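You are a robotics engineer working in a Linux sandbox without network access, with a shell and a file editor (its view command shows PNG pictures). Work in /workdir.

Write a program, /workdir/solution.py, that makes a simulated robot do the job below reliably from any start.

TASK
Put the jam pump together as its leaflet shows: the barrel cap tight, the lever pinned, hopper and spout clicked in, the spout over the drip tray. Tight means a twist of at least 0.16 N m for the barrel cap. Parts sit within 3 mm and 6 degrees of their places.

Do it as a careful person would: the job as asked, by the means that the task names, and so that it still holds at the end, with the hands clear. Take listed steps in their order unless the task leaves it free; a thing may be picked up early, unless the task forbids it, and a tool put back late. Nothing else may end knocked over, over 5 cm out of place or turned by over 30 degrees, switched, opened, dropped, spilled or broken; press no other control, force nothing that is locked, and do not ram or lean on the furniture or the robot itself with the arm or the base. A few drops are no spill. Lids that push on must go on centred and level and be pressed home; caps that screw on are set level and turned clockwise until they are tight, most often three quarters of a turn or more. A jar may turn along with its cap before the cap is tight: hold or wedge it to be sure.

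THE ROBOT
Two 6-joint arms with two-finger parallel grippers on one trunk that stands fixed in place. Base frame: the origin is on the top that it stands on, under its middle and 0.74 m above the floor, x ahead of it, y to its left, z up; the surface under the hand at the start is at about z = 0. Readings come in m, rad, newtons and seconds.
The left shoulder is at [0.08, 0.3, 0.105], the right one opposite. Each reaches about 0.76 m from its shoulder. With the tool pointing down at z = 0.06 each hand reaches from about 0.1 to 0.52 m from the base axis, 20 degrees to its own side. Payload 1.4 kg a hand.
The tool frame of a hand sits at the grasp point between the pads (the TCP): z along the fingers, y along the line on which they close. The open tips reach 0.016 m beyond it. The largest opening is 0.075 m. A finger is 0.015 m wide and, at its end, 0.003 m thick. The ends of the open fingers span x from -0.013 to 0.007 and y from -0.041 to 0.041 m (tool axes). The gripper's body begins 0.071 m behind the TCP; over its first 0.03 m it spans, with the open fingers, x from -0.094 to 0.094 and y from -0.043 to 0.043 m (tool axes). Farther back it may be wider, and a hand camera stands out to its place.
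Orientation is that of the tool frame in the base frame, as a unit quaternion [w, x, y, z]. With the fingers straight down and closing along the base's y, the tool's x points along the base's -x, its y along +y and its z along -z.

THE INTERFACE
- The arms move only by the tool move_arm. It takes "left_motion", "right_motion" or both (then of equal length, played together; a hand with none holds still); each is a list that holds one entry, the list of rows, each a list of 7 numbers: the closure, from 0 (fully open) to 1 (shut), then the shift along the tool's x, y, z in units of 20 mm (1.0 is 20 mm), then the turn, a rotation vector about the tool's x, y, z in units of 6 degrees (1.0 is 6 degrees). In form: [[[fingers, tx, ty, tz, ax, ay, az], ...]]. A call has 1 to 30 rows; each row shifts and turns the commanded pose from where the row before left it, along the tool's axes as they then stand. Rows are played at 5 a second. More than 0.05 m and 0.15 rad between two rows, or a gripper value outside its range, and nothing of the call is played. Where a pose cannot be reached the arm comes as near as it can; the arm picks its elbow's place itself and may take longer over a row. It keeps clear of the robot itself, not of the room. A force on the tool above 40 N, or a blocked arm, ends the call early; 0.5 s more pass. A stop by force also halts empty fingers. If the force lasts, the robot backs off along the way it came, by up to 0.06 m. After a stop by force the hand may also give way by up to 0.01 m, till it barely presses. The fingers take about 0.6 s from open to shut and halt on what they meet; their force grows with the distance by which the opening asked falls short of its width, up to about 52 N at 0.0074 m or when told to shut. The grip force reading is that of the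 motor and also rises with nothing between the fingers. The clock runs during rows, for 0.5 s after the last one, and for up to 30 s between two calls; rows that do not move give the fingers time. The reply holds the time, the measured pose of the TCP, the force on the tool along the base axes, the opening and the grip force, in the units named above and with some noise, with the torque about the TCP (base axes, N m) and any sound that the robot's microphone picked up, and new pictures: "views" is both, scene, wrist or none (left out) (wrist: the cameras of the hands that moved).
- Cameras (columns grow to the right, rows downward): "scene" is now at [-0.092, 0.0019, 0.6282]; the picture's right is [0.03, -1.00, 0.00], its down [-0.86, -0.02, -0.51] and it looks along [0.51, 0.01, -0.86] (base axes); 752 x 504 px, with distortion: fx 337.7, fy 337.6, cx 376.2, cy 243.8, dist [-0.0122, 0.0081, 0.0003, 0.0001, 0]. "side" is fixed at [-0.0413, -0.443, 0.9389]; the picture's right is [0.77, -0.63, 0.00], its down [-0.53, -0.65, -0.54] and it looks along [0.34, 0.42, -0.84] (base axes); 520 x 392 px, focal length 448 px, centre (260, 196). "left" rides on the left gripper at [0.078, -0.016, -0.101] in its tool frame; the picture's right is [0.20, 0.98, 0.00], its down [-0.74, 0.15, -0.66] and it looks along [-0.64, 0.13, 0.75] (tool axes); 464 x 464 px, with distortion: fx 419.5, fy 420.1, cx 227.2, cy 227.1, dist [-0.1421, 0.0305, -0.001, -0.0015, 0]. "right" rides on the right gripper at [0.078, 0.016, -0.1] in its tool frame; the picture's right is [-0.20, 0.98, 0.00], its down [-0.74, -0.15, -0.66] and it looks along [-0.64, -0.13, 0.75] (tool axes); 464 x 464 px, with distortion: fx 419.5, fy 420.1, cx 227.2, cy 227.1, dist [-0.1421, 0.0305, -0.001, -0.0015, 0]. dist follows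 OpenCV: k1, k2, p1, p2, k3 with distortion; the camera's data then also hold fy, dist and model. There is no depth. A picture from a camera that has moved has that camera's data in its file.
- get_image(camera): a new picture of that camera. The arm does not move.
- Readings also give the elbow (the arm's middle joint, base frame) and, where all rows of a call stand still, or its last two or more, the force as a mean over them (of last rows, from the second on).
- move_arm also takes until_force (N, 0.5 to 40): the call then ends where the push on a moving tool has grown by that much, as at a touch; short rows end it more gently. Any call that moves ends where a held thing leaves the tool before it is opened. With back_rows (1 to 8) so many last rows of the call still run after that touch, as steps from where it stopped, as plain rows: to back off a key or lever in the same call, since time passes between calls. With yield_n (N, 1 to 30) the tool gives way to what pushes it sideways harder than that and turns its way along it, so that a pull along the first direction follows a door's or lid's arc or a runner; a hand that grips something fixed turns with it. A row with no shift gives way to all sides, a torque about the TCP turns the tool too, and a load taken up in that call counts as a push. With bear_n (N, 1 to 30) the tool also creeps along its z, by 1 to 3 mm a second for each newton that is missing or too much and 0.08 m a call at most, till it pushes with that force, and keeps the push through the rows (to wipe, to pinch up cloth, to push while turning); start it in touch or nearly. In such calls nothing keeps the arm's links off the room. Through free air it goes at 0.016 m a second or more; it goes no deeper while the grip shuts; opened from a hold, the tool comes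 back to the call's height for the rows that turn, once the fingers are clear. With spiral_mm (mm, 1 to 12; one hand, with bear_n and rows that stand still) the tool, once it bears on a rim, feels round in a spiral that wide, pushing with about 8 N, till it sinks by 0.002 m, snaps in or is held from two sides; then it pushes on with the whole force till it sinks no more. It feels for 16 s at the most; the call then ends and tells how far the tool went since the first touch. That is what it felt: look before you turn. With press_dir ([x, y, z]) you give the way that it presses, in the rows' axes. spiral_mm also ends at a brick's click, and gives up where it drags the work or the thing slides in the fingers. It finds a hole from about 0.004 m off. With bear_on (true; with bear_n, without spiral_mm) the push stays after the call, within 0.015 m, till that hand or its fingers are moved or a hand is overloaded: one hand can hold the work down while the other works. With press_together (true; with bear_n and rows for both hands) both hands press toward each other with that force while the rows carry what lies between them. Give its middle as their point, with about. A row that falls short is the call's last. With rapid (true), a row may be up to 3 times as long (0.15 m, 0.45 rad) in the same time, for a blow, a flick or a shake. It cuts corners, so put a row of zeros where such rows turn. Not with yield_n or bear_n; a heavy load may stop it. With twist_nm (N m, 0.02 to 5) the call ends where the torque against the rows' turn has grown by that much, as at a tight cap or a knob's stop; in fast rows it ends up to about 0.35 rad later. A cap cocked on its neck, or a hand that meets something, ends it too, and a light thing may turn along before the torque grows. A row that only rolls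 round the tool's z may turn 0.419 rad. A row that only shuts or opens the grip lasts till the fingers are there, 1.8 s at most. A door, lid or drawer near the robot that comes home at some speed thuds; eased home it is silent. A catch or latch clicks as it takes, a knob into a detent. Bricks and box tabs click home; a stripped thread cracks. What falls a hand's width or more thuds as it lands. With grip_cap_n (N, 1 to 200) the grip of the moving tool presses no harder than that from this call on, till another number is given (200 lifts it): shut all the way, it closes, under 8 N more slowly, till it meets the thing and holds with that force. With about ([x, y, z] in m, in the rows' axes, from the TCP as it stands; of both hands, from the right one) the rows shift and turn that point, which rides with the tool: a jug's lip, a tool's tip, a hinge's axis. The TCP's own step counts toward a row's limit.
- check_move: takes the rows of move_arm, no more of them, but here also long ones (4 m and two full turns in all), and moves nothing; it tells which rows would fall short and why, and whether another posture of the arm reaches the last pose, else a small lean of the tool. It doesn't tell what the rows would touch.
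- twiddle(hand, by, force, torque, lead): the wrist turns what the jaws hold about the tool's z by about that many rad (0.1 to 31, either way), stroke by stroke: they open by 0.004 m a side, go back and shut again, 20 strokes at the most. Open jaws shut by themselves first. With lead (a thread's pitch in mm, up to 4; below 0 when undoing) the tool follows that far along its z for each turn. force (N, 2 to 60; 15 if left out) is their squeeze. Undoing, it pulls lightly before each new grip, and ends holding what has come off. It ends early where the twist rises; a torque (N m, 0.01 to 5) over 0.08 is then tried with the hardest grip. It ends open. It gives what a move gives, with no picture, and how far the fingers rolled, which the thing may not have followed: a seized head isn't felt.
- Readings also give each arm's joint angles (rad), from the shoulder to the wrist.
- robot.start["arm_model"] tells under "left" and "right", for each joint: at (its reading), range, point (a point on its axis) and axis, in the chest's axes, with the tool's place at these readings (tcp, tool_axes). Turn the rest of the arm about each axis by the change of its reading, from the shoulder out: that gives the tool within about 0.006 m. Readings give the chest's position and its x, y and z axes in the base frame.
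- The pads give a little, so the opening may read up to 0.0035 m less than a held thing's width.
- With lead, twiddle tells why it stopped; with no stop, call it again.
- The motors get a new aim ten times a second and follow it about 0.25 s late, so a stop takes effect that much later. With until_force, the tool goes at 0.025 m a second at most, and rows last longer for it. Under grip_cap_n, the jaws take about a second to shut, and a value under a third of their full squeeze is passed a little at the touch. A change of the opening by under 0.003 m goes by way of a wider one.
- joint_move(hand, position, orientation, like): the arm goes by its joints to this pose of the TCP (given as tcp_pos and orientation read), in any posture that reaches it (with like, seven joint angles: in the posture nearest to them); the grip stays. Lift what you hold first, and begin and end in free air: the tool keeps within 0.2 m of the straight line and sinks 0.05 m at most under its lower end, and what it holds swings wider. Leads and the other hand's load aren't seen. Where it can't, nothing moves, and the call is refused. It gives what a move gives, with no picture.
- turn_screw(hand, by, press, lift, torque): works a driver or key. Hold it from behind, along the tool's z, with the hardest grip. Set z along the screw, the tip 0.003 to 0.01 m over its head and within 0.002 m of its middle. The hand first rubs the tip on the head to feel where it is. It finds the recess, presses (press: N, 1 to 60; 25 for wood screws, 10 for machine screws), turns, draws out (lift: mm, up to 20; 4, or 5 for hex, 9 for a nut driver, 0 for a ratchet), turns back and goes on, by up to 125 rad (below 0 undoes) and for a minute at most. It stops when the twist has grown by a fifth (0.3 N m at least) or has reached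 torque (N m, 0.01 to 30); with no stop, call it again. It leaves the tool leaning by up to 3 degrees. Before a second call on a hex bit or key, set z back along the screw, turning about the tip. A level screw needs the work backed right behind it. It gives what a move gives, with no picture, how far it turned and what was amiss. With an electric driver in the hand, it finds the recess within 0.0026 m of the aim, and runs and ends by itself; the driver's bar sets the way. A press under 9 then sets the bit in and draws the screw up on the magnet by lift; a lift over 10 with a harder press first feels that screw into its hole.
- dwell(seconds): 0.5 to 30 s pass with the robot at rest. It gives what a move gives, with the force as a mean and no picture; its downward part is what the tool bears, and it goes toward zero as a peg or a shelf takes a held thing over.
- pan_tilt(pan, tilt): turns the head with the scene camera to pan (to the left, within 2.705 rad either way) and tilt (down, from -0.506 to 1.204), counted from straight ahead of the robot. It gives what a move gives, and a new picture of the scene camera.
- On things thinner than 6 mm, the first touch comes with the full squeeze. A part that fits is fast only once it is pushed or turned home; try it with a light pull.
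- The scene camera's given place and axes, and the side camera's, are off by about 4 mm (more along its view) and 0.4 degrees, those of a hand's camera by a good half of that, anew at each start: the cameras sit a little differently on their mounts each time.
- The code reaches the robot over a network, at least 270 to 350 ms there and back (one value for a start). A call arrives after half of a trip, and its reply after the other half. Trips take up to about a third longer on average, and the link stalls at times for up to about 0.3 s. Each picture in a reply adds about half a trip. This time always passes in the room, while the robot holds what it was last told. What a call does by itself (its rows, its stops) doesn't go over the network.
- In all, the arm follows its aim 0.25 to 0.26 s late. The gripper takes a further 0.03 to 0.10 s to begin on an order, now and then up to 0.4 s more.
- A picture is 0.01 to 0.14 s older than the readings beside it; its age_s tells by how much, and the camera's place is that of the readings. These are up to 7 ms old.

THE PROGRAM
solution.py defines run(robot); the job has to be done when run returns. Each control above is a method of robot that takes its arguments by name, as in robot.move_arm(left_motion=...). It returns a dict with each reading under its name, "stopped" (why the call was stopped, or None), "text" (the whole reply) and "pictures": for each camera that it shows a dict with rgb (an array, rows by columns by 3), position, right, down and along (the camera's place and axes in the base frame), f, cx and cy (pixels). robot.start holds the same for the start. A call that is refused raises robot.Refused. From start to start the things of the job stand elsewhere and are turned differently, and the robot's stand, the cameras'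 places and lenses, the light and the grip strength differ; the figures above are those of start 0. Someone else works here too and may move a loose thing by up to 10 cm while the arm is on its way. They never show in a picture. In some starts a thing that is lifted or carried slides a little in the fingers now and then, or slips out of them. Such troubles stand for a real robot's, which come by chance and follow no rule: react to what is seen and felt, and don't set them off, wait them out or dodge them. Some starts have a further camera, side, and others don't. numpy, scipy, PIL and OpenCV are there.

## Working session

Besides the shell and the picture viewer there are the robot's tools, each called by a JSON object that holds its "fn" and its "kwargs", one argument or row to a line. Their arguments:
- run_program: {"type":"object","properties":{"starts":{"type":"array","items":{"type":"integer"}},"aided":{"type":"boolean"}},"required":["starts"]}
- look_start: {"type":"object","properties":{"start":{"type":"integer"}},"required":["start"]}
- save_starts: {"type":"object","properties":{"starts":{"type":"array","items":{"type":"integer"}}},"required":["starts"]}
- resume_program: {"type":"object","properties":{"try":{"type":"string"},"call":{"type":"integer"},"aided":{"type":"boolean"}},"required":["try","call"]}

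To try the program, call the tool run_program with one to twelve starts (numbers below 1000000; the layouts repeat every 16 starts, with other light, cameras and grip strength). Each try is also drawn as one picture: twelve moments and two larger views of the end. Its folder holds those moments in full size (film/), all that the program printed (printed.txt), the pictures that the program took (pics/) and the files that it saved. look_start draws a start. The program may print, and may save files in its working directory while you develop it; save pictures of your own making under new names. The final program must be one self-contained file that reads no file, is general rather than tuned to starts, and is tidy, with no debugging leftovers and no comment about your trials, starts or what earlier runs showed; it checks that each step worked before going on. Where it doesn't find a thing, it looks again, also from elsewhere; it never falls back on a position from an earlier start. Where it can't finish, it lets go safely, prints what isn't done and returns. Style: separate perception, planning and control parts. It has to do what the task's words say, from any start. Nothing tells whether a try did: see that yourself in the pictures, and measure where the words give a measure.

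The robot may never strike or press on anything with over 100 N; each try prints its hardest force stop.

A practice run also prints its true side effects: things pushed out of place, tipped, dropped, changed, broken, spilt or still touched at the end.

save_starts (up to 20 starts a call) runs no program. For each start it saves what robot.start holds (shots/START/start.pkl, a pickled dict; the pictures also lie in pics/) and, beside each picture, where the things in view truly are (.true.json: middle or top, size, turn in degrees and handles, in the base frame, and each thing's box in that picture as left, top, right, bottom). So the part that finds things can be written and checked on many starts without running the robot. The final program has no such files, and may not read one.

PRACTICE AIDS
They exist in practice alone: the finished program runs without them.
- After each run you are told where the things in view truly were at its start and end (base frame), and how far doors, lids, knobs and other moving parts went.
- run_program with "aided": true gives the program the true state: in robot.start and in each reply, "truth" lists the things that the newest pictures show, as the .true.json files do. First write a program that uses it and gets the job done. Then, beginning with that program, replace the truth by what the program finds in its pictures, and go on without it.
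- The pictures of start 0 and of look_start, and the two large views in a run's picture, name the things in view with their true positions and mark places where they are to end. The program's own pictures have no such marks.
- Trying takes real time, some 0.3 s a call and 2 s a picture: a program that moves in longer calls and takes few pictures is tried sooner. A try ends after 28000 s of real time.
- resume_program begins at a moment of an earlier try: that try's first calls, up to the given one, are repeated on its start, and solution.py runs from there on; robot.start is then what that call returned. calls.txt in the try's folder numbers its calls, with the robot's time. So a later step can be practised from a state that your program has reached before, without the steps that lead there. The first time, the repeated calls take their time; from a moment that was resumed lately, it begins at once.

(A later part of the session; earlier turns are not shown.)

{"fn": "run_program", "kwargs": {
  "starts": [80,81,84,85,87,88,89,91,92,94],
  "aided": true
}}

```text
start 80: the program ran to its end; ended at 1164 s after 633 calls; force stops 0; side effects: none; picture: runs/021_start80/film.png
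truly, at the start (base frame, m): jam pump base middle [0.371, 0.003, 0.083], turned -85.0 degrees; drip tray middle [0.195, 0.117, 0.009], turned -170.0 degrees; valve ball middle [0.475, 0.181, 0.008], turned -167.0 degrees; valve cage middle [0.21, 0.344, 0.015], turned 125.0 degrees; pump piston middle [0.183, 0.005, 0.04], turned -113.0 degrees; pump lever middle [0.462, -0.309, 0.009], turned 100.0 degrees; hinge pin middle [0.274, -0.15, 0.01], turned -84.0 degrees; hopper lid middle [0.386, 0.327, 0.017], turned -109.0 degrees; barrel cap middle [0.253, -0.271, 0.009], turned 104.0 degrees; filling spout middle [0.123, 0.206, 0.021], turned -39.0 degrees; jam hopper middle [0.348, 0.186, 0.052], turned -81.0 degrees; sliding lid middle [0.364, 0.446, 0.014], turned -90.0 degrees; sliding lid middle [0.264, 0.446, 0.014], turned -90.0 degrees; sliding lid middle [0.364, 0.542, 0.014], turned -90.0 degrees; sliding lid middle [0.264, 0.542, 0.014], turned -90.0 degrees; leaflet middle [0.629, 0.02, 0.133], turned -90.0 degrees
truly, at the end (base frame, m): jam pump base middle [0.371, 0.003, 0.083], turned -85.0 degrees; drip tray middle [0.308, 0.011, 0.02], turned 95.0 degrees; valve cage middle [0.42, 0.06, 0.093], turned 145.0 degrees; pump piston middle [0.38, -0.048, 0.1], turned -138.0 degrees; pump lever middle [0.385, -0.047, 0.149], turned -85.0 degrees; hinge pin middle [0.456, -0.05, 0.149], turned 10.0 degrees; hopper lid middle [0.421, 0.06, 0.192], turned -134.0 degrees; barrel cap middle [0.38, -0.048, 0.108], turned 169.0 degrees; filling spout middle [0.334, 0.015, 0.083], turned -86.0 degrees; jam hopper middle [0.42, 0.06, 0.13], turned -91.0 degrees
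The jam pump is put together.

start 81: the program ran to its end; ended at 1273 s after 644 calls; force stops 0; side effects: none; picture: runs/021_start81/film.png
truly, at the start (base frame, m): jam pump base middle [0.319, 0.053, 0.083], turned -84.0 degrees; drip tray middle [0.127, -0.05, 0.009], turned 101.0 degrees; valve ball middle [0.075, 0.047, 0.008], turned 90.0 degrees; valve cage middle [0.216, 0.415, 0.015], turned 14.0 degrees; pump piston middle [0.306, -0.161, 0.04], turned -83.0 degrees; pump lever middle [0.319, -0.263, 0.009], turned 59.0 degrees; hinge pin middle [0.206, -0.184, 0.01], turned -100.0 degrees; hopper lid middle [0.363, 0.381, 0.017], turned 173.0 degrees; barrel cap middle [0.382, -0.162, 0.009], turned 166.0 degrees; filling spout middle [0.289, 0.268, 0.021], turned -2.0 degrees; jam hopper middle [0.381, 0.231, 0.052], turned -96.0 degrees; sliding lid middle [0.314, 0.496, 0.014], turned -90.0 degrees; sliding lid middle [0.214, 0.496, 0.014], turned -90.0 degrees; leaflet middle [0.565, 0.015, 0.133], turned -87.0 degrees; sliding lid middle [0.314, 0.592, 0.014], turned -90.0 degrees; sliding lid middle [0.214, 0.592, 0.014], turned -90.0 degrees
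truly, at the end (base frame, m): jam pump base middle [0.319, 0.053, 0.083], turned -84.0 degrees; drip tray middle [0.256, 0.059, 0.02], turned 96.0 degrees; valve cage middle [0.366, 0.11, 0.093], turned -101.0 degrees; pump piston middle [0.33, 0.002, 0.1], turned -61.0 degrees; pump lever middle [0.334, 0.002, 0.149], turned -83.0 degrees; hinge pin middle [0.405, 0.001, 0.149], turned 21.0 degrees; hopper lid middle [0.367, 0.11, 0.192], turned 120.0 degrees; barrel cap middle [0.33, 0.002, 0.108], turned -157.0 degrees; filling spout middle [0.282, 0.062, 0.083], turned -83.0 degrees; jam hopper middle [0.367, 0.111, 0.13], turned -119.0 degrees
Trying again: the tray slipped out of the right hand.
The jam pump is put together.

start 84: the program ran to its end; ended at 1166 s after 597 calls; force stops 0; side effects: none; picture: runs/021_start84/film.png
truly, at the start (base frame, m): jam pump base middle [0.36, 0.02, 0.083], turned -90.0 degrees; drip tray middle [0.103, -0.054, 0.009], turned -92.0 degrees; valve ball middle [0.212, 0.084, 0.008], turned 40.0 degrees; valve cage middle [0.225, 0.342, 0.015], turned 75.0 degrees; pump piston middle [0.358, -0.135, 0.04], turned -102.0 degrees; pump lever middle [0.487, -0.081, 0.009], turned -1.0 degrees; hinge pin middle [0.195, -0.186, 0.01], turned -119.0 degrees; hopper lid middle [0.381, 0.331, 0.017], turned -164.0 degrees; barrel cap middle [0.38, -0.262, 0.009], turned 63.0 degrees; filling spout middle [0.15, 0.168, 0.021], turned 139.0 degrees; jam hopper middle [0.462, 0.187, 0.052], turned 171.0 degrees; sliding lid middle [0.364, 0.446, 0.014], turned -90.0 degrees; sliding lid middle [0.264, 0.446, 0.014], turned -90.0 degrees; sliding lid middle [0.364, 0.542, 0.014], turned -90.0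 degrees; sliding lid middle [0.264, 0.542, 0.014], turned -90.0 degrees; leaflet middle [0.629, 0.02, 0.133], turned -90.0 degrees
truly, at the end (base frame, m): jam pump base middle [0.36, 0.02, 0.083], turned -90.0 degrees; drip tray middle [0.295, 0.033, 0.022], turned -90.0 degrees; valve ball middle [0.414, 0.071, 0.068], turned 71.0 degrees; valve cage middle [0.414, 0.072, 0.093], turned -15.0 degrees; pump piston middle [0.365, -0.032, 0.1], turned -88.0 degrees; pump lever middle [0.37, -0.032, 0.149], turned -90.0 degrees; hinge pin middle [0.44, -0.041, 0.149], turned 14.0 degrees; hopper lid middle [0.414, 0.072, 0.192], turned 166.0 degrees; barrel cap middle [0.365, -0.032, 0.108], turned 93.0 degrees; filling spout middle [0.324, 0.034, 0.083], turned -90.0 degrees; jam hopper middle [0.414, 0.072, 0.13], turned 155.0 degrees
Trying again: the lever is not home.
The jam pump is put together.

start 85: the program ran to its end; ended at 1657 s after 869 calls; force stops 0; side effects: none; picture: runs/021_start85/film.png
truly, at the start (base frame, m): jam pump base middle [0.391, -0.074, 0.083], turned -99.0 degrees; drip tray middle [0.194, -0.133, 0.009], turned -123.0 degrees; valve ball middle [0.18, 0.213, 0.008], turned -154.0 degrees; valve cage middle [0.432, 0.319, 0.015], turned 171.0 degrees; pump piston middle [0.16, -0.033, 0.04], turned 21.0 degrees; pump lever middle [0.455, -0.319, 0.009], turned 13.0 degrees; hinge pin middle [0.253, -0.252, 0.01], turned -128.0 degrees; hopper lid middle [0.179, 0.114, 0.017], turned 113.0 degrees; barrel cap middle [0.373, -0.298, 0.009], turned 170.0 degrees; filling spout middle [0.528, 0.196, 0.021], turned 70.0 degrees; jam hopper middle [0.399, 0.155, 0.052], turned 93.0 degrees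; sliding lid middle [0.364, 0.346, 0.014], turned -90.0 degrees; sliding lid middle [0.264, 0.346, 0.014], turned -90.0 degrees; sliding lid middle [0.364, 0.442, 0.014], turned -90.0 degrees; sliding lid middle [0.264, 0.442, 0.014], turned -90.0 degrees; leaflet middle [0.622, -0.095, 0.133], turned -90.0 degrees
truly, at the end (base frame, m): jam pump base middle [0.391, -0.074, 0.083], turned -99.0 degrees; drip tray middle [0.331, -0.051, 0.02], turned -99.0 degrees; valve ball middle [0.453, -0.03, 0.068], turned 127.0 degrees; valve cage middle [0.453, -0.031, 0.093], turned 116.0 degrees; pump piston middle [0.388, -0.126, 0.1], turned -33.0 degrees; pump lever middle [0.393, -0.127, 0.149], turned -99.0 degrees; hinge pin middle [0.461, -0.147, 0.149], turned 6.0 degrees; hopper lid middle [0.453, -0.03, 0.192], turned 59.0 degrees; barrel cap middle [0.388, -0.126, 0.108], turned -169.0 degrees; filling spout middle [0.358, -0.054, 0.083], turned -100.0 degrees; jam hopper middle [0.453, -0.031, 0.13], turned 52.0 degrees; sliding lid middle [0.264, 0.346, 0.014], turned -90.0 degrees; sliding lid middle [0.364, 0.346, 0.014], turned -90.0 degrees
Trying again: the tray is not home.
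Trying again: the tray is not where it was.
Trying again: the lid is not where it was.
The jam pump is put together.

start 87: the program ran to its end; ended at 1172 s after 666 calls; force stops 0; side effects: none; picture: runs/021_start87/film.png
truly, at the start (base frame, m): jam pump base middle [0.36, 0.02, 0.083], turned -90.0 degrees; drip tray middle [0.18, 0.039, 0.009], turned 103.0 degrees; valve ball middle [0.369, 0.309, 0.008], turned 92.0 degrees; valve cage middle [0.493, 0.105, 0.015], turned -10.0 degrees; pump piston middle [0.119, -0.096, 0.04], turned -150.0 degrees; pump lever middle [0.419, -0.23, 0.009], turned -154.0 degrees; hinge pin middle [0.31, -0.201, 0.01], turned -80.0 degrees; hopper lid middle [0.179, 0.279, 0.017], turned -99.0 degrees; barrel cap middle [0.17, -0.219, 0.009], turned -39.0 degrees; filling spout middle [0.494, 0.225, 0.021], turned 173.0 degrees; jam hopper middle [0.415, 0.197, 0.052], turned -88.0 degrees; sliding lid middle [0.364, 0.446, 0.014], turned -90.0 degrees; sliding lid middle [0.264, 0.446, 0.014], turned -90.0 degrees; sliding lid middle [0.364, 0.542, 0.014], turned -90.0 degrees; sliding lid middle [0.264, 0.542, 0.014], turned -90.0 degrees; leaflet middle [0.628, 0.042, 0.133], turned -90.0 degrees
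truly, at the end (base frame, m): jam pump base middle [0.36, 0.02, 0.083], turned -90.0 degrees; drip tray middle [0.298, 0.033, 0.02], turned 90.0 degrees; valve cage middle [0.414, 0.072, 0.093], turned -25.0 degrees; pump piston middle [0.365, -0.032, 0.1], turned -104.0 degrees; pump lever middle [0.369, -0.033, 0.149], turned -89.0 degrees; hinge pin middle [0.44, -0.041, 0.149], turned 14.0 degrees; hopper lid middle [0.414, 0.071, 0.192], turned 126.0 degrees; barrel cap middle [0.365, -0.032, 0.108], turned 36.0 degrees; filling spout middle [0.324, 0.034, 0.083], turned -91.0 degrees; jam hopper middle [0.414, 0.072, 0.13], turned -103.0 degrees
The jam pump is put together.

start 88: the program ran to its end; ended at 1211 s after 669 calls; force stops 0; side effects: none; picture: runs/021_start88/film.png
truly, at the start (base frame, m): jam pump base middle [0.329, -0.317, 0.083], turned -88.0 degrees; drip tray middle [0.171, -0.277, 0.009], turned -95.0 degrees; valve ball middle [0.166, 0.026, 0.008], turned 34.0 degrees; valve cage middle [0.146, -0.114, 0.015], turned -170.0 degrees; pump piston middle [0.275, -0.563, 0.04], turned -87.0 degrees; pump lever middle [0.611, -0.52, 0.009], turned 50.0 degrees; hinge pin middle [0.325, -0.555, 0.01], turned -86.0 degrees; hopper lid middle [0.318, 0.016, 0.017], turned -94.0 degrees; barrel cap middle [0.171, -0.475, 0.009], turned 39.0 degrees; filling spout middle [0.222, -0.072, 0.021], turned 18.0 degrees; jam hopper middle [0.339, -0.122, 0.052], turned -80.0 degrees; sliding lid middle [0.364, 0.242, 0.014], turned -90.0 degrees; sliding lid middle [0.264, 0.242, 0.014], turned -90.0 degrees; sliding lid middle [0.364, 0.146, 0.014], turned -90.0 degrees; leaflet middle [0.58, -0.216, 0.133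], turned -89.0 degrees; frozen cocoa dough roll middle [0.245, 0.365, 0.024], turned 50.0 degrees
truly, at the end (base frame, m): jam pump base middle [0.329, -0.317, 0.083], turned -88.0 degrees; drip tray middle [0.266, -0.305, 0.02], turned 92.0 degrees; valve cage middle [0.382, -0.263, 0.093], turned 162.0 degrees; pump piston middle [0.336, -0.369, 0.1], turned -55.0 degrees; pump lever middle [0.341, -0.369, 0.149], turned -88.0 degrees; hinge pin middle [0.411, -0.375, 0.149], turned 6.0 degrees; hopper lid middle [0.381, -0.263, 0.192], turned -136.0 degrees; barrel cap middle [0.336, -0.369, 0.108], turned 116.0 degrees; filling spout middle [0.293, -0.303, 0.083], turned -91.0 degrees; jam hopper middle [0.381, -0.263, 0.13], turned -108.0 degrees; frozen cocoa dough roll middle [0.245, 0.365, 0.024], turned 50.0 degrees; sliding lid middle [0.364, 0.242, 0.014], turned -90.0 degrees; sliding lid middle [0.264, 0.242, 0.014], turned -90.0 degrees; frozen cocoa dough roll middle [0.245, 0.435, 0.024], turned -20.0 degrees; sliding lid middle [0.364, 0.146, 0.014], turned -90.0 degrees; sliding lid middle [0.264, 0.146, 0.014], turned -90.0 degrees
Trying again: the spout is not home.
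The jam pump is put together.

start 89: the program ran to its end; ended at 1129 s after 616 calls; force stops 0; side effects: none; picture: runs/021_start89/film.png
truly, at the start (base frame, m): jam pump base middle [0.374, 0.041, 0.083], turned -94.0 degrees; drip tray middle [0.176, 0.184, 0.009], turned -136.0 degrees; valve ball middle [0.447, 0.419, 0.008], turned 95.0 degrees; valve cage middle [0.162, 0.306, 0.015], turned -33.0 degrees; pump piston middle [0.403, -0.25, 0.04], turned 57.0 degrees; pump lever middle [0.163, -0.116, 0.009], turned 4.0 degrees; hinge pin middle [0.257, -0.18, 0.01], turned -121.0 degrees; hopper lid middle [0.365, 0.354, 0.017], turned -88.0 degrees; barrel cap middle [0.343, -0.137, 0.009], turned -79.0 degrees; filling spout middle [0.23, 0.002, 0.021], turned 17.0 degrees; jam hopper middle [0.382, 0.226, 0.052], turned -77.0 degrees; sliding lid middle [0.364, 0.496, 0.014], turned -90.0 degrees; sliding lid middle [0.264, 0.496, 0.014], turned -90.0 degrees; leaflet middle [0.606, 0.08, 0.133], turned -94.0 degrees; sliding lid middle [0.364, 0.592, 0.014], turned -90.0 degrees; sliding lid middle [0.264, 0.592, 0.014], turned -90.0 degrees
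truly, at the end (base frame, m): jam pump base middle [0.374, 0.041, 0.083], turned -94.0 degrees; drip tray middle [0.313, 0.059, 0.02], turned 86.0 degrees; valve ball middle [0.432, 0.09, 0.068], turned 29.0 degrees; valve cage middle [0.431, 0.089, 0.093], turned -22.0 degrees; pump piston middle [0.375, -0.012, 0.1], turned 83.0 degrees; pump lever middle [0.38, -0.011, 0.149], turned -94.0 degrees; hinge pin middle [0.449, -0.026, 0.149], turned 11.0 degrees; hopper lid middle [0.431, 0.088, 0.192], turned -122.0 degrees; barrel cap middle [0.375, -0.011, 0.108], turned -67.0 degrees; filling spout middle [0.339, 0.058, 0.083], turned -95.0 degrees; jam hopper middle [0.432, 0.089, 0.13], turned -96.0 degrees
Trying again: the lid is not where it was.
The jam pump is put together.

start 91: the program ran to its end; ended at 1233 s after 616 calls; force stops 0; side effects: none; picture: runs/021_start91/film.png
truly, at the start (base frame, m): jam pump base middle [0.354, -0.179, 0.083], turned -86.0 degrees; drip tray middle [0.155, -0.37, 0.009], turned 99.0 degrees; valve ball middle [0.486, -0.005, 0.008], turned 91.0 degrees; valve cage middle [0.107, 0.002, 0.015], turned 5.0 degrees; pump piston middle [0.226, -0.451, 0.04], turned -12.0 degrees; pump lever middle [0.409, -0.424, 0.009], turned 6.0 degrees; hinge pin middle [0.228, -0.359, 0.01], turned -102.0 degrees; hopper lid middle [0.387, 0.123, 0.017], turned -93.0 degrees; barrel cap middle [0.349, -0.393, 0.009], turned 86.0 degrees; filling spout middle [0.177, -0.124, 0.021], turned 153.0 degrees; jam hopper middle [0.395, -0.003, 0.052], turned -85.0 degrees; sliding lid middle [0.364, 0.342, 0.014], turned -90.0 degrees; sliding lid middle [0.364, 0.246, 0.014], turned -90.0 degrees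; sliding lid middle [0.264, 0.342, 0.014], turned -90.0 degrees; sliding lid middle [0.264, 0.246, 0.014], turned -90.0 degrees; leaflet middle [0.612, -0.182, 0.133], turned -90.0 degrees
truly, at the end (base frame, m): jam pump base middle [0.354, -0.179, 0.083], turned -86.0 degrees; drip tray middle [0.29, -0.17, 0.02], turned -86.0 degrees; valve ball middle [0.404, -0.125, 0.068], turned -38.0 degrees; valve cage middle [0.404, -0.124, 0.093], turned -51.0 degrees; pump piston middle [0.363, -0.231, 0.1], turned 81.0 degrees; pump lever middle [0.367, -0.231, 0.149], turned -86.0 degrees; hinge pin middle [0.438, -0.235, 0.149], turned 8.0 degrees; hopper lid middle [0.405, -0.123, 0.192], turned -149.0 degrees; barrel cap middle [0.362, -0.231, 0.108], turned 122.0 degrees; filling spout middle [0.318, -0.169, 0.083], turned -84.0 degrees; jam hopper middle [0.405, -0.124, 0.13], turned -98.0 degrees; sliding lid middle [0.264, 0.342, 0.014], turned -90.0 degrees; sliding lid middle [0.364, 0.342, 0.014], turned -90.0 degrees; sliding lid middle [0.264, 0.246, 0.014], turned -90.0 degrees; sliding lid middle [0.364, 0.246, 0.014], turned -90.0 degrees; frozen cocoa dough roll middle [0.245, 0.465, 0.024], turned 50.0 degrees
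Trying again: the lever slipped out of the right hand.
The jam pump is put together.

start 92: the program ran to its end; ended at 1135 s after 585 calls; force stops 0; side effects: none; picture: runs/021_start92/film.png
truly, at the start (base frame, m): jam pump base middle [0.383, 0.041, 0.083], turned -88.0 degrees; drip tray middle [0.214, -0.028, 0.009], turned 168.0 degrees; valve ball middle [0.172, 0.2, 0.008], turned -152.0 degrees; valve cage middle [0.172, 0.418, 0.015], turned 3.0 degrees; pump piston middle [0.244, 0.116, 0.04], turned -162.0 degrees; pump lever middle [0.104, -0.113, 0.009], turned 168.0 degrees; hinge pin middle [0.336, -0.208, 0.01], turned -108.0 degrees; hopper lid middle [0.402, 0.375, 0.017], turned 166.0 degrees; barrel cap middle [0.409, -0.12, 0.009], turned 61.0 degrees; filling spout middle [0.283, 0.375, 0.021], turned 107.0 degrees; jam hopper middle [0.362, 0.215, 0.052], turned -100.0 degrees; sliding lid middle [0.364, 0.496, 0.014], turned -90.0 degrees; sliding lid middle [0.264, 0.496, 0.014], turned -90.0 degrees; leaflet middle [0.627, 0.105, 0.133], turned -91.0 degrees; sliding lid middle [0.364, 0.592, 0.014], turned -90.0 degrees; sliding lid middle [0.264, 0.592, 0.014], turned -90.0 degrees
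truly, at the end (base frame, m): jam pump base middle [0.383, 0.041, 0.083], turned -88.0 degrees; drip tray middle [0.321, 0.052, 0.02], turned -88.0 degrees; valve ball middle [0.435, 0.095, 0.068], turned -128.0 degrees; valve cage middle [0.435, 0.094, 0.093], turned -115.0 degrees; pump piston middle [0.39, -0.011, 0.1], turned -160.0 degrees; pump lever middle [0.394, -0.011, 0.149], turned -87.0 degrees; hinge pin middle [0.465, -0.017, 0.149], turned 16.0 degrees; hopper lid middle [0.436, 0.095, 0.192], turned 138.0 degrees; barrel cap middle [0.39, -0.011, 0.108], turned 67.0 degrees; filling spout middle [0.347, 0.053, 0.083], turned -87.0 degrees; jam hopper middle [0.435, 0.095, 0.13], turned -99.0 degrees
The jam pump is put together.

start 94: the program ran to its end; ended at 1077 s after 566 calls; force stops 0; side effects: none; picture: runs/021_start94/film.png
truly, at the start (base frame, m): jam pump base middle [0.351, 0.024, 0.083], turned -83.0 degrees; drip tray middle [0.138, -0.083, 0.009], turned -66.0 degrees; valve ball middle [0.349, 0.389, 0.008], turned 81.0 degrees; valve cage middle [0.536, 0.297, 0.015], turned 19.0 degrees; pump piston middle [0.363, -0.127, 0.04], turned 170.0 degrees; pump lever middle [0.489, 0.007, 0.009], turned -180.0 degrees; hinge pin middle [0.331, -0.217, 0.01], turned -75.0 degrees; hopper lid middle [0.127, 0.119, 0.017], turned 115.0 degrees; barrel cap middle [0.424, -0.301, 0.009], turned 53.0 degrees; filling spout middle [0.232, 0.256, 0.021], turned -73.0 degrees; jam hopper middle [0.393, 0.219, 0.052], turned 179.0 degrees; sliding lid middle [0.364, 0.446, 0.014], turned -90.0 degrees; sliding lid middle [0.264, 0.446, 0.014], turned -90.0 degrees; sliding lid middle [0.364, 0.542, 0.014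], turned -90.0 degrees; sliding lid middle [0.264, 0.542, 0.014], turned -90.0 degrees; leaflet middle [0.614, 0.009, 0.133], turned -90.0 degrees
truly, at the end (base frame, m): jam pump base middle [0.351, 0.025, 0.083], turned -83.0 degrees; drip tray middle [0.286, 0.03, 0.02], turned -83.0 degrees; valve ball middle [0.398, 0.083, 0.068], turned 27.0 degrees; valve cage middle [0.398, 0.082, 0.093], turned -4.0 degrees; pump piston middle [0.362, -0.026, 0.1], turned 174.0 degrees; pump lever middle [0.367, -0.026, 0.149], turned -83.0 degrees; hinge pin middle [0.438, -0.026, 0.149], turned 11.0 degrees; hopper lid middle [0.399, 0.082, 0.192], turned 122.0 degrees; barrel cap middle [0.362, -0.027, 0.108], turned 90.0 degrees; filling spout middle [0.314, 0.034, 0.083], turned -82.0 degrees; jam hopper middle [0.398, 0.083, 0.13], turned 157.0 degrees; sliding lid middle [0.264, 0.446, 0.014], turned -90.0 degrees; sliding lid middle [0.364, 0.448, 0.014], turned -91.0 degrees
The jam pump is put together.
```

```bash
cd /workdir; python dev/sum.py 021 | cut -c1-300
```

```text
== 021_start80

 43 tray: 1.10l . True [-0.1 0.9 0.5] T [1.2 0.4 0.8] tilt 0 yaw 180 
 86 ball: 0.64l True [-24. 0. 0.] T [-0.5 0.2 0. ] tilt 16 
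 121 cage: 1.40l . True [0.4 0.8 0.2] T [-0.5 0.2 0.5] tilt 0 
 159 piston: 1.58r . True [-0.1 0.1 0.4] T [-0.8 0.5 0. ] tilt 0 
 206 cap: 1.52r . True [-6.5 0.7 0.4] T [-0.8 0.5 0. ] tilt 0 
 331 lever: 1.37r/rest . 1.27r . . True [1.7 1.4 1. ] T [-1. 1.1 0.1] tilt 0 yaw 0 
 422 pin: 0.90r . True [0.5 0.9 1.2] T [-0.6 1.8 -0. ] tilt 92 yaw 95 
 477 spout: 0.62r/rest . 1.35l {524 heard: pop} . True [-0.6 0.1 0.6] T [-1.4 1. 1.6] tilt 0 yaw -1 
 553 hopper: 1.59l . True [0.1 0.2 0.3] T [-0.5 0.2 0. ] tilt 0 
 590 lid: 1.56l . True [-0.1 0.4 0.3] T [0.5 0.1 0.7] tilt 0 
 633 END  [
== 021_start81

 40 tray: 1.11r {54 stopped in row 8 (right hand): the held thing left} [54 the tray slipped out of the right hand] <55 lose tray [0.242, 0.047, 0.026] 0> False [ 5.9 18. 0.9] T [-13.9 -11. 6.7] tilt 0 yaw -180 1.12l . True [-0.1 0.6 2.2] T [ 1.3 -0.5 0.8] tilt 0 yaw -180 
 152 ball: 0.77l True [-24. 0. 0.] T [-1.6 -0.5 0. ] tilt 132 
 177 cage: 1.44l . True [1. 1.9 1.8] T [-1.6 -0.5 0.5] tilt 0 
 219 piston: 1.58r . True [-0.5 0.3 0.2] T [0.3 0.2 0. ] tilt 0 
 264 cap: 1.60r . True [-6.1 0.1 0.6] T [0.3 0.2 0. ] tilt 0 
 386 lever: 1.38r/rest . 1.32r . . True [1. 0.7 0.9] T [-2. -0.1 0.1] tilt 0 yaw 0 
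 475 pin: 0.90r . True [1.7 0.6 1.7] T [-0.6 1.3 -0. ] tilt 92 yaw 105 
 528 spout: 0.81l . True [-0.6 0.1 0.6] T [-1.4 -1.4 1.6] tilt 0 yaw 1 
 562 hopper: 1.59l . True [0. 0.1 0.3] T [-0.5 0.4 0. ] tilt 0 
 601 lid: 1.58l . True [-0.2 0.3 0.3] T [-0.6 -0.6 0.7] tilt 0 
 644 END  [
== 021_start84

 50 tray: 1.06l . True [2.4 0.5 2.1] T [-2.7 -0.1 3.8] tilt 7 yaw 1 
 78 ball: 0.70l True [-24. 0. 0.] T [-0.3 -1.3 0. ] tilt 10 
 100 cage: 1.45l . True [0.7 1.5 1.6] T [-0.3 -0.3 0.5] tilt 0 
 143 piston: 1.58r . True [-0.2 0.2 0.2] T [-0.3 0.1 0. ] tilt 0 
 191 cap: 1.59r . True [-6.4 0.2 0.3] T [-0.3 0.1 0. ] tilt 0 
 315 lever: 0.95r . . True [0.6 1.8 0.5] T [-2.6 0.1 0.1] tilt 0 yaw 0 [371 the lever is not home] 1.46r . . True [0.8 0.3 0.7] T [-0.6 0.1 0.1] tilt 0 yaw 0 
 394 pin: 1.04l/rest . 0.92r . True [-0.2 0.6 0.4] T [-0.7 1.1 -0. ] tilt 92 yaw 104 
 485 spout: 1.26l . True [-1.1 0.4 0.3] T [-1.6 -0.2 1.6] tilt 0 yaw 0 
 522 hopper: 1.58l . True [0. 0.5 0.4] T [-0.3 -0.3 0. ] tilt 0 
 557 lid: 1.56l . True [-0.6 0.3 0.2] T [-0.3 -0.3 0.7] tilt 0 
 597 END  [
== 021_start85

 64 tray: 1.10l . . . . . . . . . False [5.5 1.4 1.5] T [1.3 1.4 3.8] tilt 6 yaw 3 [209 the tray is not home] 1.11r [222 the tray is not where it was] <222 lose tray [0.331, -0.051, 0.02] 0> True [0.5 1.1 0.8] T [0.4 0.2 0.8] tilt 0 yaw 0 
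 266 ball: 0.57r True [-24. 0. 0.] T [0.1 0.9 0. ] tilt 102 
 295 cage: 1.45l . True [-0.2 1.2 1.6] T [ 0.2 -0.1 0.5] tilt 0 
 341 piston: 1.58r . True [-0.3 0.1 0.1] T [ 0. -0.7 0. ] tilt 0 
 388 cap: 1.60r . True [-6.1 0.4 0.7] T [-0.1 0.3 0. ] tilt 0 
 513 lever: 1.28r/rest . 1.49r . . True [1. 0.7 0.9] T [-0.3 0.1 0.1] tilt 0 yaw 0 
 594 pin: 1.04r/rest . 0.91r . True [1. 0.1 1.5] T [-0.1 0.9 -0. ] tilt 92 yaw 103 
 676 spout: 0.40l/rest . 0.75l/rest {721 heard: pop} . 0.74r {758 heard: pop} . True [-0.8 0.1 0.5] T [-1.3 0.4 1.6] tilt 0 yaw -1 
 782 hopper: 1.49r . True [0.2 0.6 0.2] T [ 0.2 -0.1 0. ] tilt 0 
 821 lid: 1.47r [828 the lid is not where it was] <828 lose lid [0.115, 0.154, 0.017] 0> 1.47r . True [-0.3 0.3 0.2] T [0.1 0.9 0.7] tilt 0 
 869 END  [
== 021_start87

 50 tray: 1.11r . True [0.2 1.2 1.2] T [ 1.3 -0.1 0.8] tilt 0 yaw -180 
 92 ball: 0.71l True [-24. 0. 0.] T [-0.3 0.7 0. ] tilt 121 
 127 cage: 0.84l . True [1.1 1.5 1.4] T [-0.3 -0.3 0.5] tilt 0 
 166 piston: 1.57l . True [-0.5 0.2 0.4] T [-0.3 0.1 0. ] tilt 0 
 221 cap: 1.48l . True [-6. 0.9 0.9] T [-0.3 0.1 0. ] tilt 0 
 356 lever: 1.43r . . True [-0.6 0.8 0.5] T [-1.6 -0.9 0.1] tilt 0 yaw 0 
 413 pin: 0.88r . True [0.5 0.3 0.4] T [-0.7 1.1 -0. ] tilt 92 yaw 104 
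 470 spout: 0.38l/rest . 1.50l {524 heard: pop} . True [-0.8 0.4 0.3] T [-1.6 -0.2 1.6] tilt 0 yaw -1 
 553 hopper: 1.58l . True [-0.1 0.4 0.2] T [-0.3 -0.3 0. ] tilt 0 
 593 lid: 1.20l/rest . 1.58l . True [-0.2 0.5 0.1] T [-0.3 -1.3 0.7] tilt 0 
 666 END  [
== 021_start88

 54 tray: 0.96r . True [-1.1 1.1 0.7] T [0.8 1.1 0.8] tilt 0 yaw 180 
 99 ball: 0.78r True [-24. 0. 0.] T [ 0.5 -1.2 0. ] tilt 163 
 130 cage: 1.45r . True [0.6 1.3 1.3] T [ 0.6 -0.2 0.5] tilt 0 
 166 piston: 1.60r . True [0.1 0.3 0.3] T [-0.1 -0.1 0. ] tilt 0 
 213 cap: 1.55r . True [-6.1 0.6 0.7] T [-0.1 -0.1 0. ] tilt 0 
 373 lever: 0.41r/rest . 0.47r . . True [0.4 0.2 0.5] T [-0.4 -0.3 0.1] tilt 0 yaw 0 
 460 pin: 0.73r . True [0.8 2.2 1.9] T [-0.8 1.2 -0. ] tilt 92 yaw 95 
 506 spout: 1.49r . False [-1. 0.8 9.4] T [-1.2 -2.9 1.6] tilt 0 yaw 6 [553 the spout is not home] 1.09r {565 heard: pop} . True [-1.1 0.4 1.3] T [-1.1 1. 1.6] tilt 0 yaw -3 
 590 hopper: 1.59r . True [0.3 0.5 0.3] T [-0.4 -0.1 0. ] tilt 0 
 626 lid: 1.58r . True [-0. 1.3 0.1] T [-0.4 -0.1 0.7] tilt 0 
 669 END  [
== 021_start89

 50 tray: 1.06l . True [0.2 0.7 0.9] T [1.2 0.6 0.8] tilt 0 yaw -180 
 92 ball: 0.64l True [-24. 0. 0.] T [0.1 0.6 0. ] tilt 33 
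 129 cage: 0.91l/rest . 1.45l . True [0.3 1.7 1.8] T [-0.8 -0.4 0.5] tilt 0 
 199 piston: 1.58r . True [-0.8 0.4 0.2] T [-0.6 -0.7 0. ] tilt 0 
 244 cap: 1.60r . True [-6.7 0.8 0.6] T [-0.7 0.3 0. ] tilt 0 
 366 lever: 0.90r . . True [1. 1.3 0.7] T [-1. 0.6 0.1] tilt 0 yaw 0 
 423 pin: 0.80r . True [0.4 1.7 0.4] T [-1.2 0.4 -0. ] tilt 92 yaw 105 
 473 spout: 0.68r . True [-1.7 1.1 1.2] T [-1.7 0.3 1.6] tilt 0 yaw -1 
 522 hopper: 1.58l . True [-0. 0.1 0.2] T [ 0.2 -0.4 0. ] tilt 0 
 563 lid: 1.56l [570 the lid is not where it was] <570 lose lid [0.45, 0.346, 0.017] 0> 1.56l . True [-0.4 0.8 0.2] T [-0.7 -1.4 0.7] tilt 0 
 616 END  [
== 021_start91

 60 tray: 0.95r . True [-0.2 0.3 0.7] T [0.1 0.3 0.8] tilt 0 yaw 0 
 106 ball: 0.36l True [-24. 0. 0.] T [-0.7 -1.9 0. ] tilt 46 
 141 cage: 1.45r . True [0. 1.1 1.7] T [-0.6 -0.9 0.5] tilt 0 
 179 piston: 1.50r . True [0.6 0.4 0.3] T [ 0.1 -0.4 0. ] tilt 0 
 225 cap: 1.60r . True [-6.3 0.3 0.6] T [-0.9 -0.3 0. ] tilt 0 
 340 lever: 1.33r/rest {355 stopped in row 10 (right hand): the held thing lef} [355 the lever slipped out of the right hand] <356 lose lever [0.354, -0.42, 0.009] 0> 1.40r . . True [0.6 0.2 0.6] T [-1.3 -0.7 0.1] tilt 0 yaw 0 
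 411 pin: 0.82r . . . True [-0. 0.5 0.6] T [-0.8 0.3 -0. ] tilt 92 yaw 95 
 490 spout: 0.62l . . True [-1. 0.6 3. ] T [-0.8 -1.7 1.6] tilt 0 yaw 2 
 541 hopper: 1.59r . True [-0.5 0.3 0.2] T [ 0.4 -1. 0. ] tilt 0 
 575 lid: 1.52r . True [-0.5 0.5 0. ] T [0.5 0. 0.7] tilt 0 
 616 END  [
== 021_start92

 49 tray: 1.10r . True [-0. 1. 0.5] T [1.7 0.1 0.8] tilt 0 yaw 0 
 86 ball: 0.65l True [-24. 0. 0.] T [-0.4 -0.1 0. ] tilt 29 
 118 cage: 1.45l . True [1.1 1.9 1.6] T [-0.5 -1.1 0.5] tilt 0 
 152 piston: 1.58l . True [-0.6 0.3 0.4] T [-0.1 -0.1 0. ] tilt 0 
 190 cap: 1.59r . True [-6.5 0.2 0.5] T [-0.1 -0.1 0. ] tilt 0 
 322 lever: 0.86l . . True [0.4 0.4 0.5] T [-0.4 -0.3 0.1] tilt 0 yaw 0 
 372 pin: 0.91r . True [-1.5 2. 0.9] T [-0.8 1.2 -0. ] tilt 92 yaw 104 
 430 spout: 0.75l/rest . 1.04l {480 heard: pop} . True [-0.8 0.3 0.3] T [-1.2 -1. 1.6] tilt 0 yaw 1 
 502 hopper: 1.58l . True [0.1 0.1 0.1] T [-0.4 -0.1 0. ] tilt 0 
 543 lid: 1.55l . True [-0.2 0.7 0.2] T [ 0.6 -0.2 0.7] tilt 0 
 585 END  [
== 021_start94

 46 tray: 1.10r . True [-0.1 0.7 0.6] T [-0.5 0.8 0.8] tilt 0 yaw 0 
 82 ball: 0.72l True [-24. 0. 0.] T [-0.5 0.5 0. ] tilt 100 
 116 cage: 1.45l . True [1. 1.9 1.7] T [-0.6 -0.5 0.5] tilt 0 
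 157 piston: 1.59r . True [0. 0.1 0.2] T [-0.5 1.1 0. ] tilt 0 
 206 cap: 1.60r . True [-6.5 0.5 0.2] T [-0.6 0.1 0. ] tilt 0 
 331 lever: 0.44l . . True [0.6 1.1 0.4] T [-0.8 0.5 0.1] tilt 0 yaw 0 
 397 pin: 0.76r . True [0.2 0.3 0.4] T [-0.6 0.8 -0. ] tilt 92 yaw 96 
 456 spout: 0.71l . True [-1.1 0.4 0.6] T [-1.2 -0.8 1.6] tilt 0 yaw 1 
 488 hopper: 1.59l . True [0.2 0.4 0.2] T [-0.6 -0.5 0. ] tilt 0 
 526 lid: 1.52l . True [-0.4 0.7 0.3] T [ 0.3 -1.6 0.7] tilt 0 
 566 END  [
```

```bash
cd /workdir && sed -n '/STEP tray/,/STEP ball/p' runs/021_start84/log.txt | cut -c1-210 | head -70
```

```text
  50 STEP tray
  51    misses lid False sup 0.94 n 114 sur 1.1
  51    misses hopper False sup 0.74 n 550 sur 1.2
  51    misses lever False sup 0.92 n 166 sur 1.2
  51    misses tray False sup 0.88 n 344 sur 1.5
  51    misses cap False sup 0.90 n 214 sur 0.5
  51    misses piston False sup 0.81 n 326 sur 0.4
  51    misses spout False sup 0.68 n 182 sur 1.5
  51    misses pin False sup 0.88 n 170 sur 1.1
  51    misses cage False None
  51    misses ball False sup 0.97 n 32 sur 0.5
  51   MOVE tray 1.06 left ('-1/30', array([ 6.6, 47.6, 22.4])) False  0.1s
  52     route left 2 0.1s
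  56      fit l tray OK  sup 0.81 n 267 sur 2.0 d [-0.8  1.6  0.6] [-0.4  0.3 -0.1] vs truth [-0.6 -0.5 -0.8]
  56      fit l cap OK  sup 0.87 n 203 sur 1.6 d [ 4.1 -2.  -0.3] [-0.   0.1  0. ] vs truth [0.8 0.7 0. ]
  56      fit l pin OK  sup 0.78 n 194 sur 3.0 d [ 0.6  0.5 -1.8] [ 0.1 -0.2  0.8] vs truth [ 0.4 -2.6 -0.6]
  57     settle 1 calls [-0.1 -0.8  1.1] 0.17 deg sag [-0.  0.  1. -1. -1. -0.] play [2. 3. 2. 2. 2. 2.]
  58      fit l tray OK  sup 0.80 n 256 sur 1.3 d [-0.8 -0.6  0.3] [-0.1  0.2  0. ] vs truth [-0.  -0.4 -0.7]
  58      fit l cap OK  sup 0.81 n 156 sur 1.3 d [ 2.1 -1.  -0. ] [-0.   0.1 -0. ] vs truth [1.3 0.4 0.1]
  58      fit l pin OK  sup 0.78 n 174 sur 1.5 d [ 2.   0.4 -1.1] [ 0.1 -0.   0.2] vs truth [ 0.3 -2.6 -0.7]
  59     settle 1 calls [-0.7 -0.3 -0.2] 0.32 deg sag [-0.  1.  0.  1.  0. -0.] play [2. 3. 1. 2. 1. 2.]
  60     shut w 2.4 F 25.1 True
  62      fit l tray OK  sup 0.85 n 189 sur 3.2 d [-5.1 -0.2 -1.7] [ 0.1  1.5 -0. ] vs truth [ 4.6  0.2 -0.6]
  62     route left 1 0.0s
  65      fit l tray OK  sup 0.87 n 189 sur 1.3 d [-1.4 -0.6 -0.9] [0.1 0.1 0. ] vs truth [ 4.   1.8 -1.2]
  65      fit l base OK  sup 0.74 n 476 sur 1.9 d [1.5 1.5 0.2] [-0.  -0.   0.2] vs truth [-0.2  2.3  0. ]
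  65      fit l lever BAD sup 0.59 n 104 sur 3.3 d [-0.3 -1.4 -1.8] [ 0.1 -0.3 -0.3] vs truth [ 0.9  2.6 -0.1]
  65      fit l hopper OK  sup 0.64 n 95 sur 1.2 d [-1.  -0.2 -0.1] [-0.1  0.1  0.1] vs truth [-0.9  0.6 -0. ]
  66     settle 1 calls [ 0.2 -0.2 -0.3] 0.13 deg sag [ 1. -2. -0.  1.  0.  2.] play [2. 3. 1. 2. 1. 2.]
  67      fit l tray OK  sup 0.89 n 189 sur 0.9 d [-0.7 -0.4 -0.6] [ 0.  -0.1  0.1] vs truth [ 3.   0.7 -2.1]
  67      fit l base OK  sup 0.75 n 405 sur 1.3 d [ 0.4  0.1 -0.5] [-0.1  0.1 -0. ] vs truth [-0.1  2.3  0. ]
  67      fit l lever OK  sup 0.78 n 75 sur 1.7 d [ 0.2  1.3 -0.1] [ 0.1 -0.2 -0.1] vs truth [ 0.6  2.8 -0.1]
  67     settle 0 calls [ 0.3 -0.2 -0.2] 0.07 deg sag [ 1. -2. -0.  1.  0.  2.] play [2. 3. 1. 2. 1. 2.]
  67    push tray 0/28 in hand [ 1.9 47.2 25.9] [-174.4    0.2   43.8] vs truth [ 3.   0.6 -1.8]
  68     bear F0.0 at [-64.5  12.4  19.7] off [-1.2 -0.7 -0.1] rot [ 0.   0.1 -0.1] Fread [-0.1 -0.1 -0.6] w 2.4 Tz 0.01
  69     bear F0.0 at [-63.2  13.   15.9] off [ 0.1 -0.1 -0.8] rot [-0.   0.1  0.1] Fread [ 0.3 -0.1 -0.8] w 2.4 Tz 0.01
  70     bear F0.0 at [-63.9  12.   14.3] off [-0.6 -1.1  1.4] rot [-0.   0.  -0.1] Fread [ 0.5 -0.2  3.6] w 2.4 Tz 0.01
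  71     bear F0.0 at [-63.   12.8  14.5] off [ 0.3 -0.3  3.2] rot [-0.1  0.   0. ] Fread [ 0.8 -0.3  2. ] w 2.4 Tz -0.03
  72     bear F2.5 at [-63.8  11.8  14.3] off [-0.5 -1.3  2.8] rot [-0.2  0.  -0.1] Fread [-0.3 -0.   5. ] w 2.4 Tz 0.01
  73     bear F4.0 at [-63.2  12.1  13.9] off [ 0.1 -1.   2.6] rot [-0.5 -0.1  0.3] Fread [0.3 1.1 5.7] w 2.4 Tz -0.04
  75      fit l tray OK  sup 0.85 n 186 sur 2.9 d [1.4 0.  1. ] [-0.2 -0.6 -0.3] vs truth [ 2.9  0.1 -2.2]
  75    inserted tray short 3.4 [0.015, 0.034]
  76     settle 0 calls [-0.3 -0.2  0.1] 0.07 deg sag [0. 0. 0. 0. 0. 0.] play [2. 3. 1. 2. 1. 2.]
  78      fit l base OK  sup 0.77 n 405 sur 1.0 d [ 0.7  0.2 -0. ] [-0.1 -0.   0. ] vs truth [-0.1  2.3  0. ]
  78    seating tray 0.08 slant 0.59 [2.4 0.5 2.1] vs truth [ 2.9  0.3 -1.2]
  78   INSPECT tray True [2.4 0.5 2.1] TRUE off [-2.7 -0.1  3.8] tilt 7 yaw 1
  78 CHECKPOINT ball cpu 32
  78 STEP ball
```

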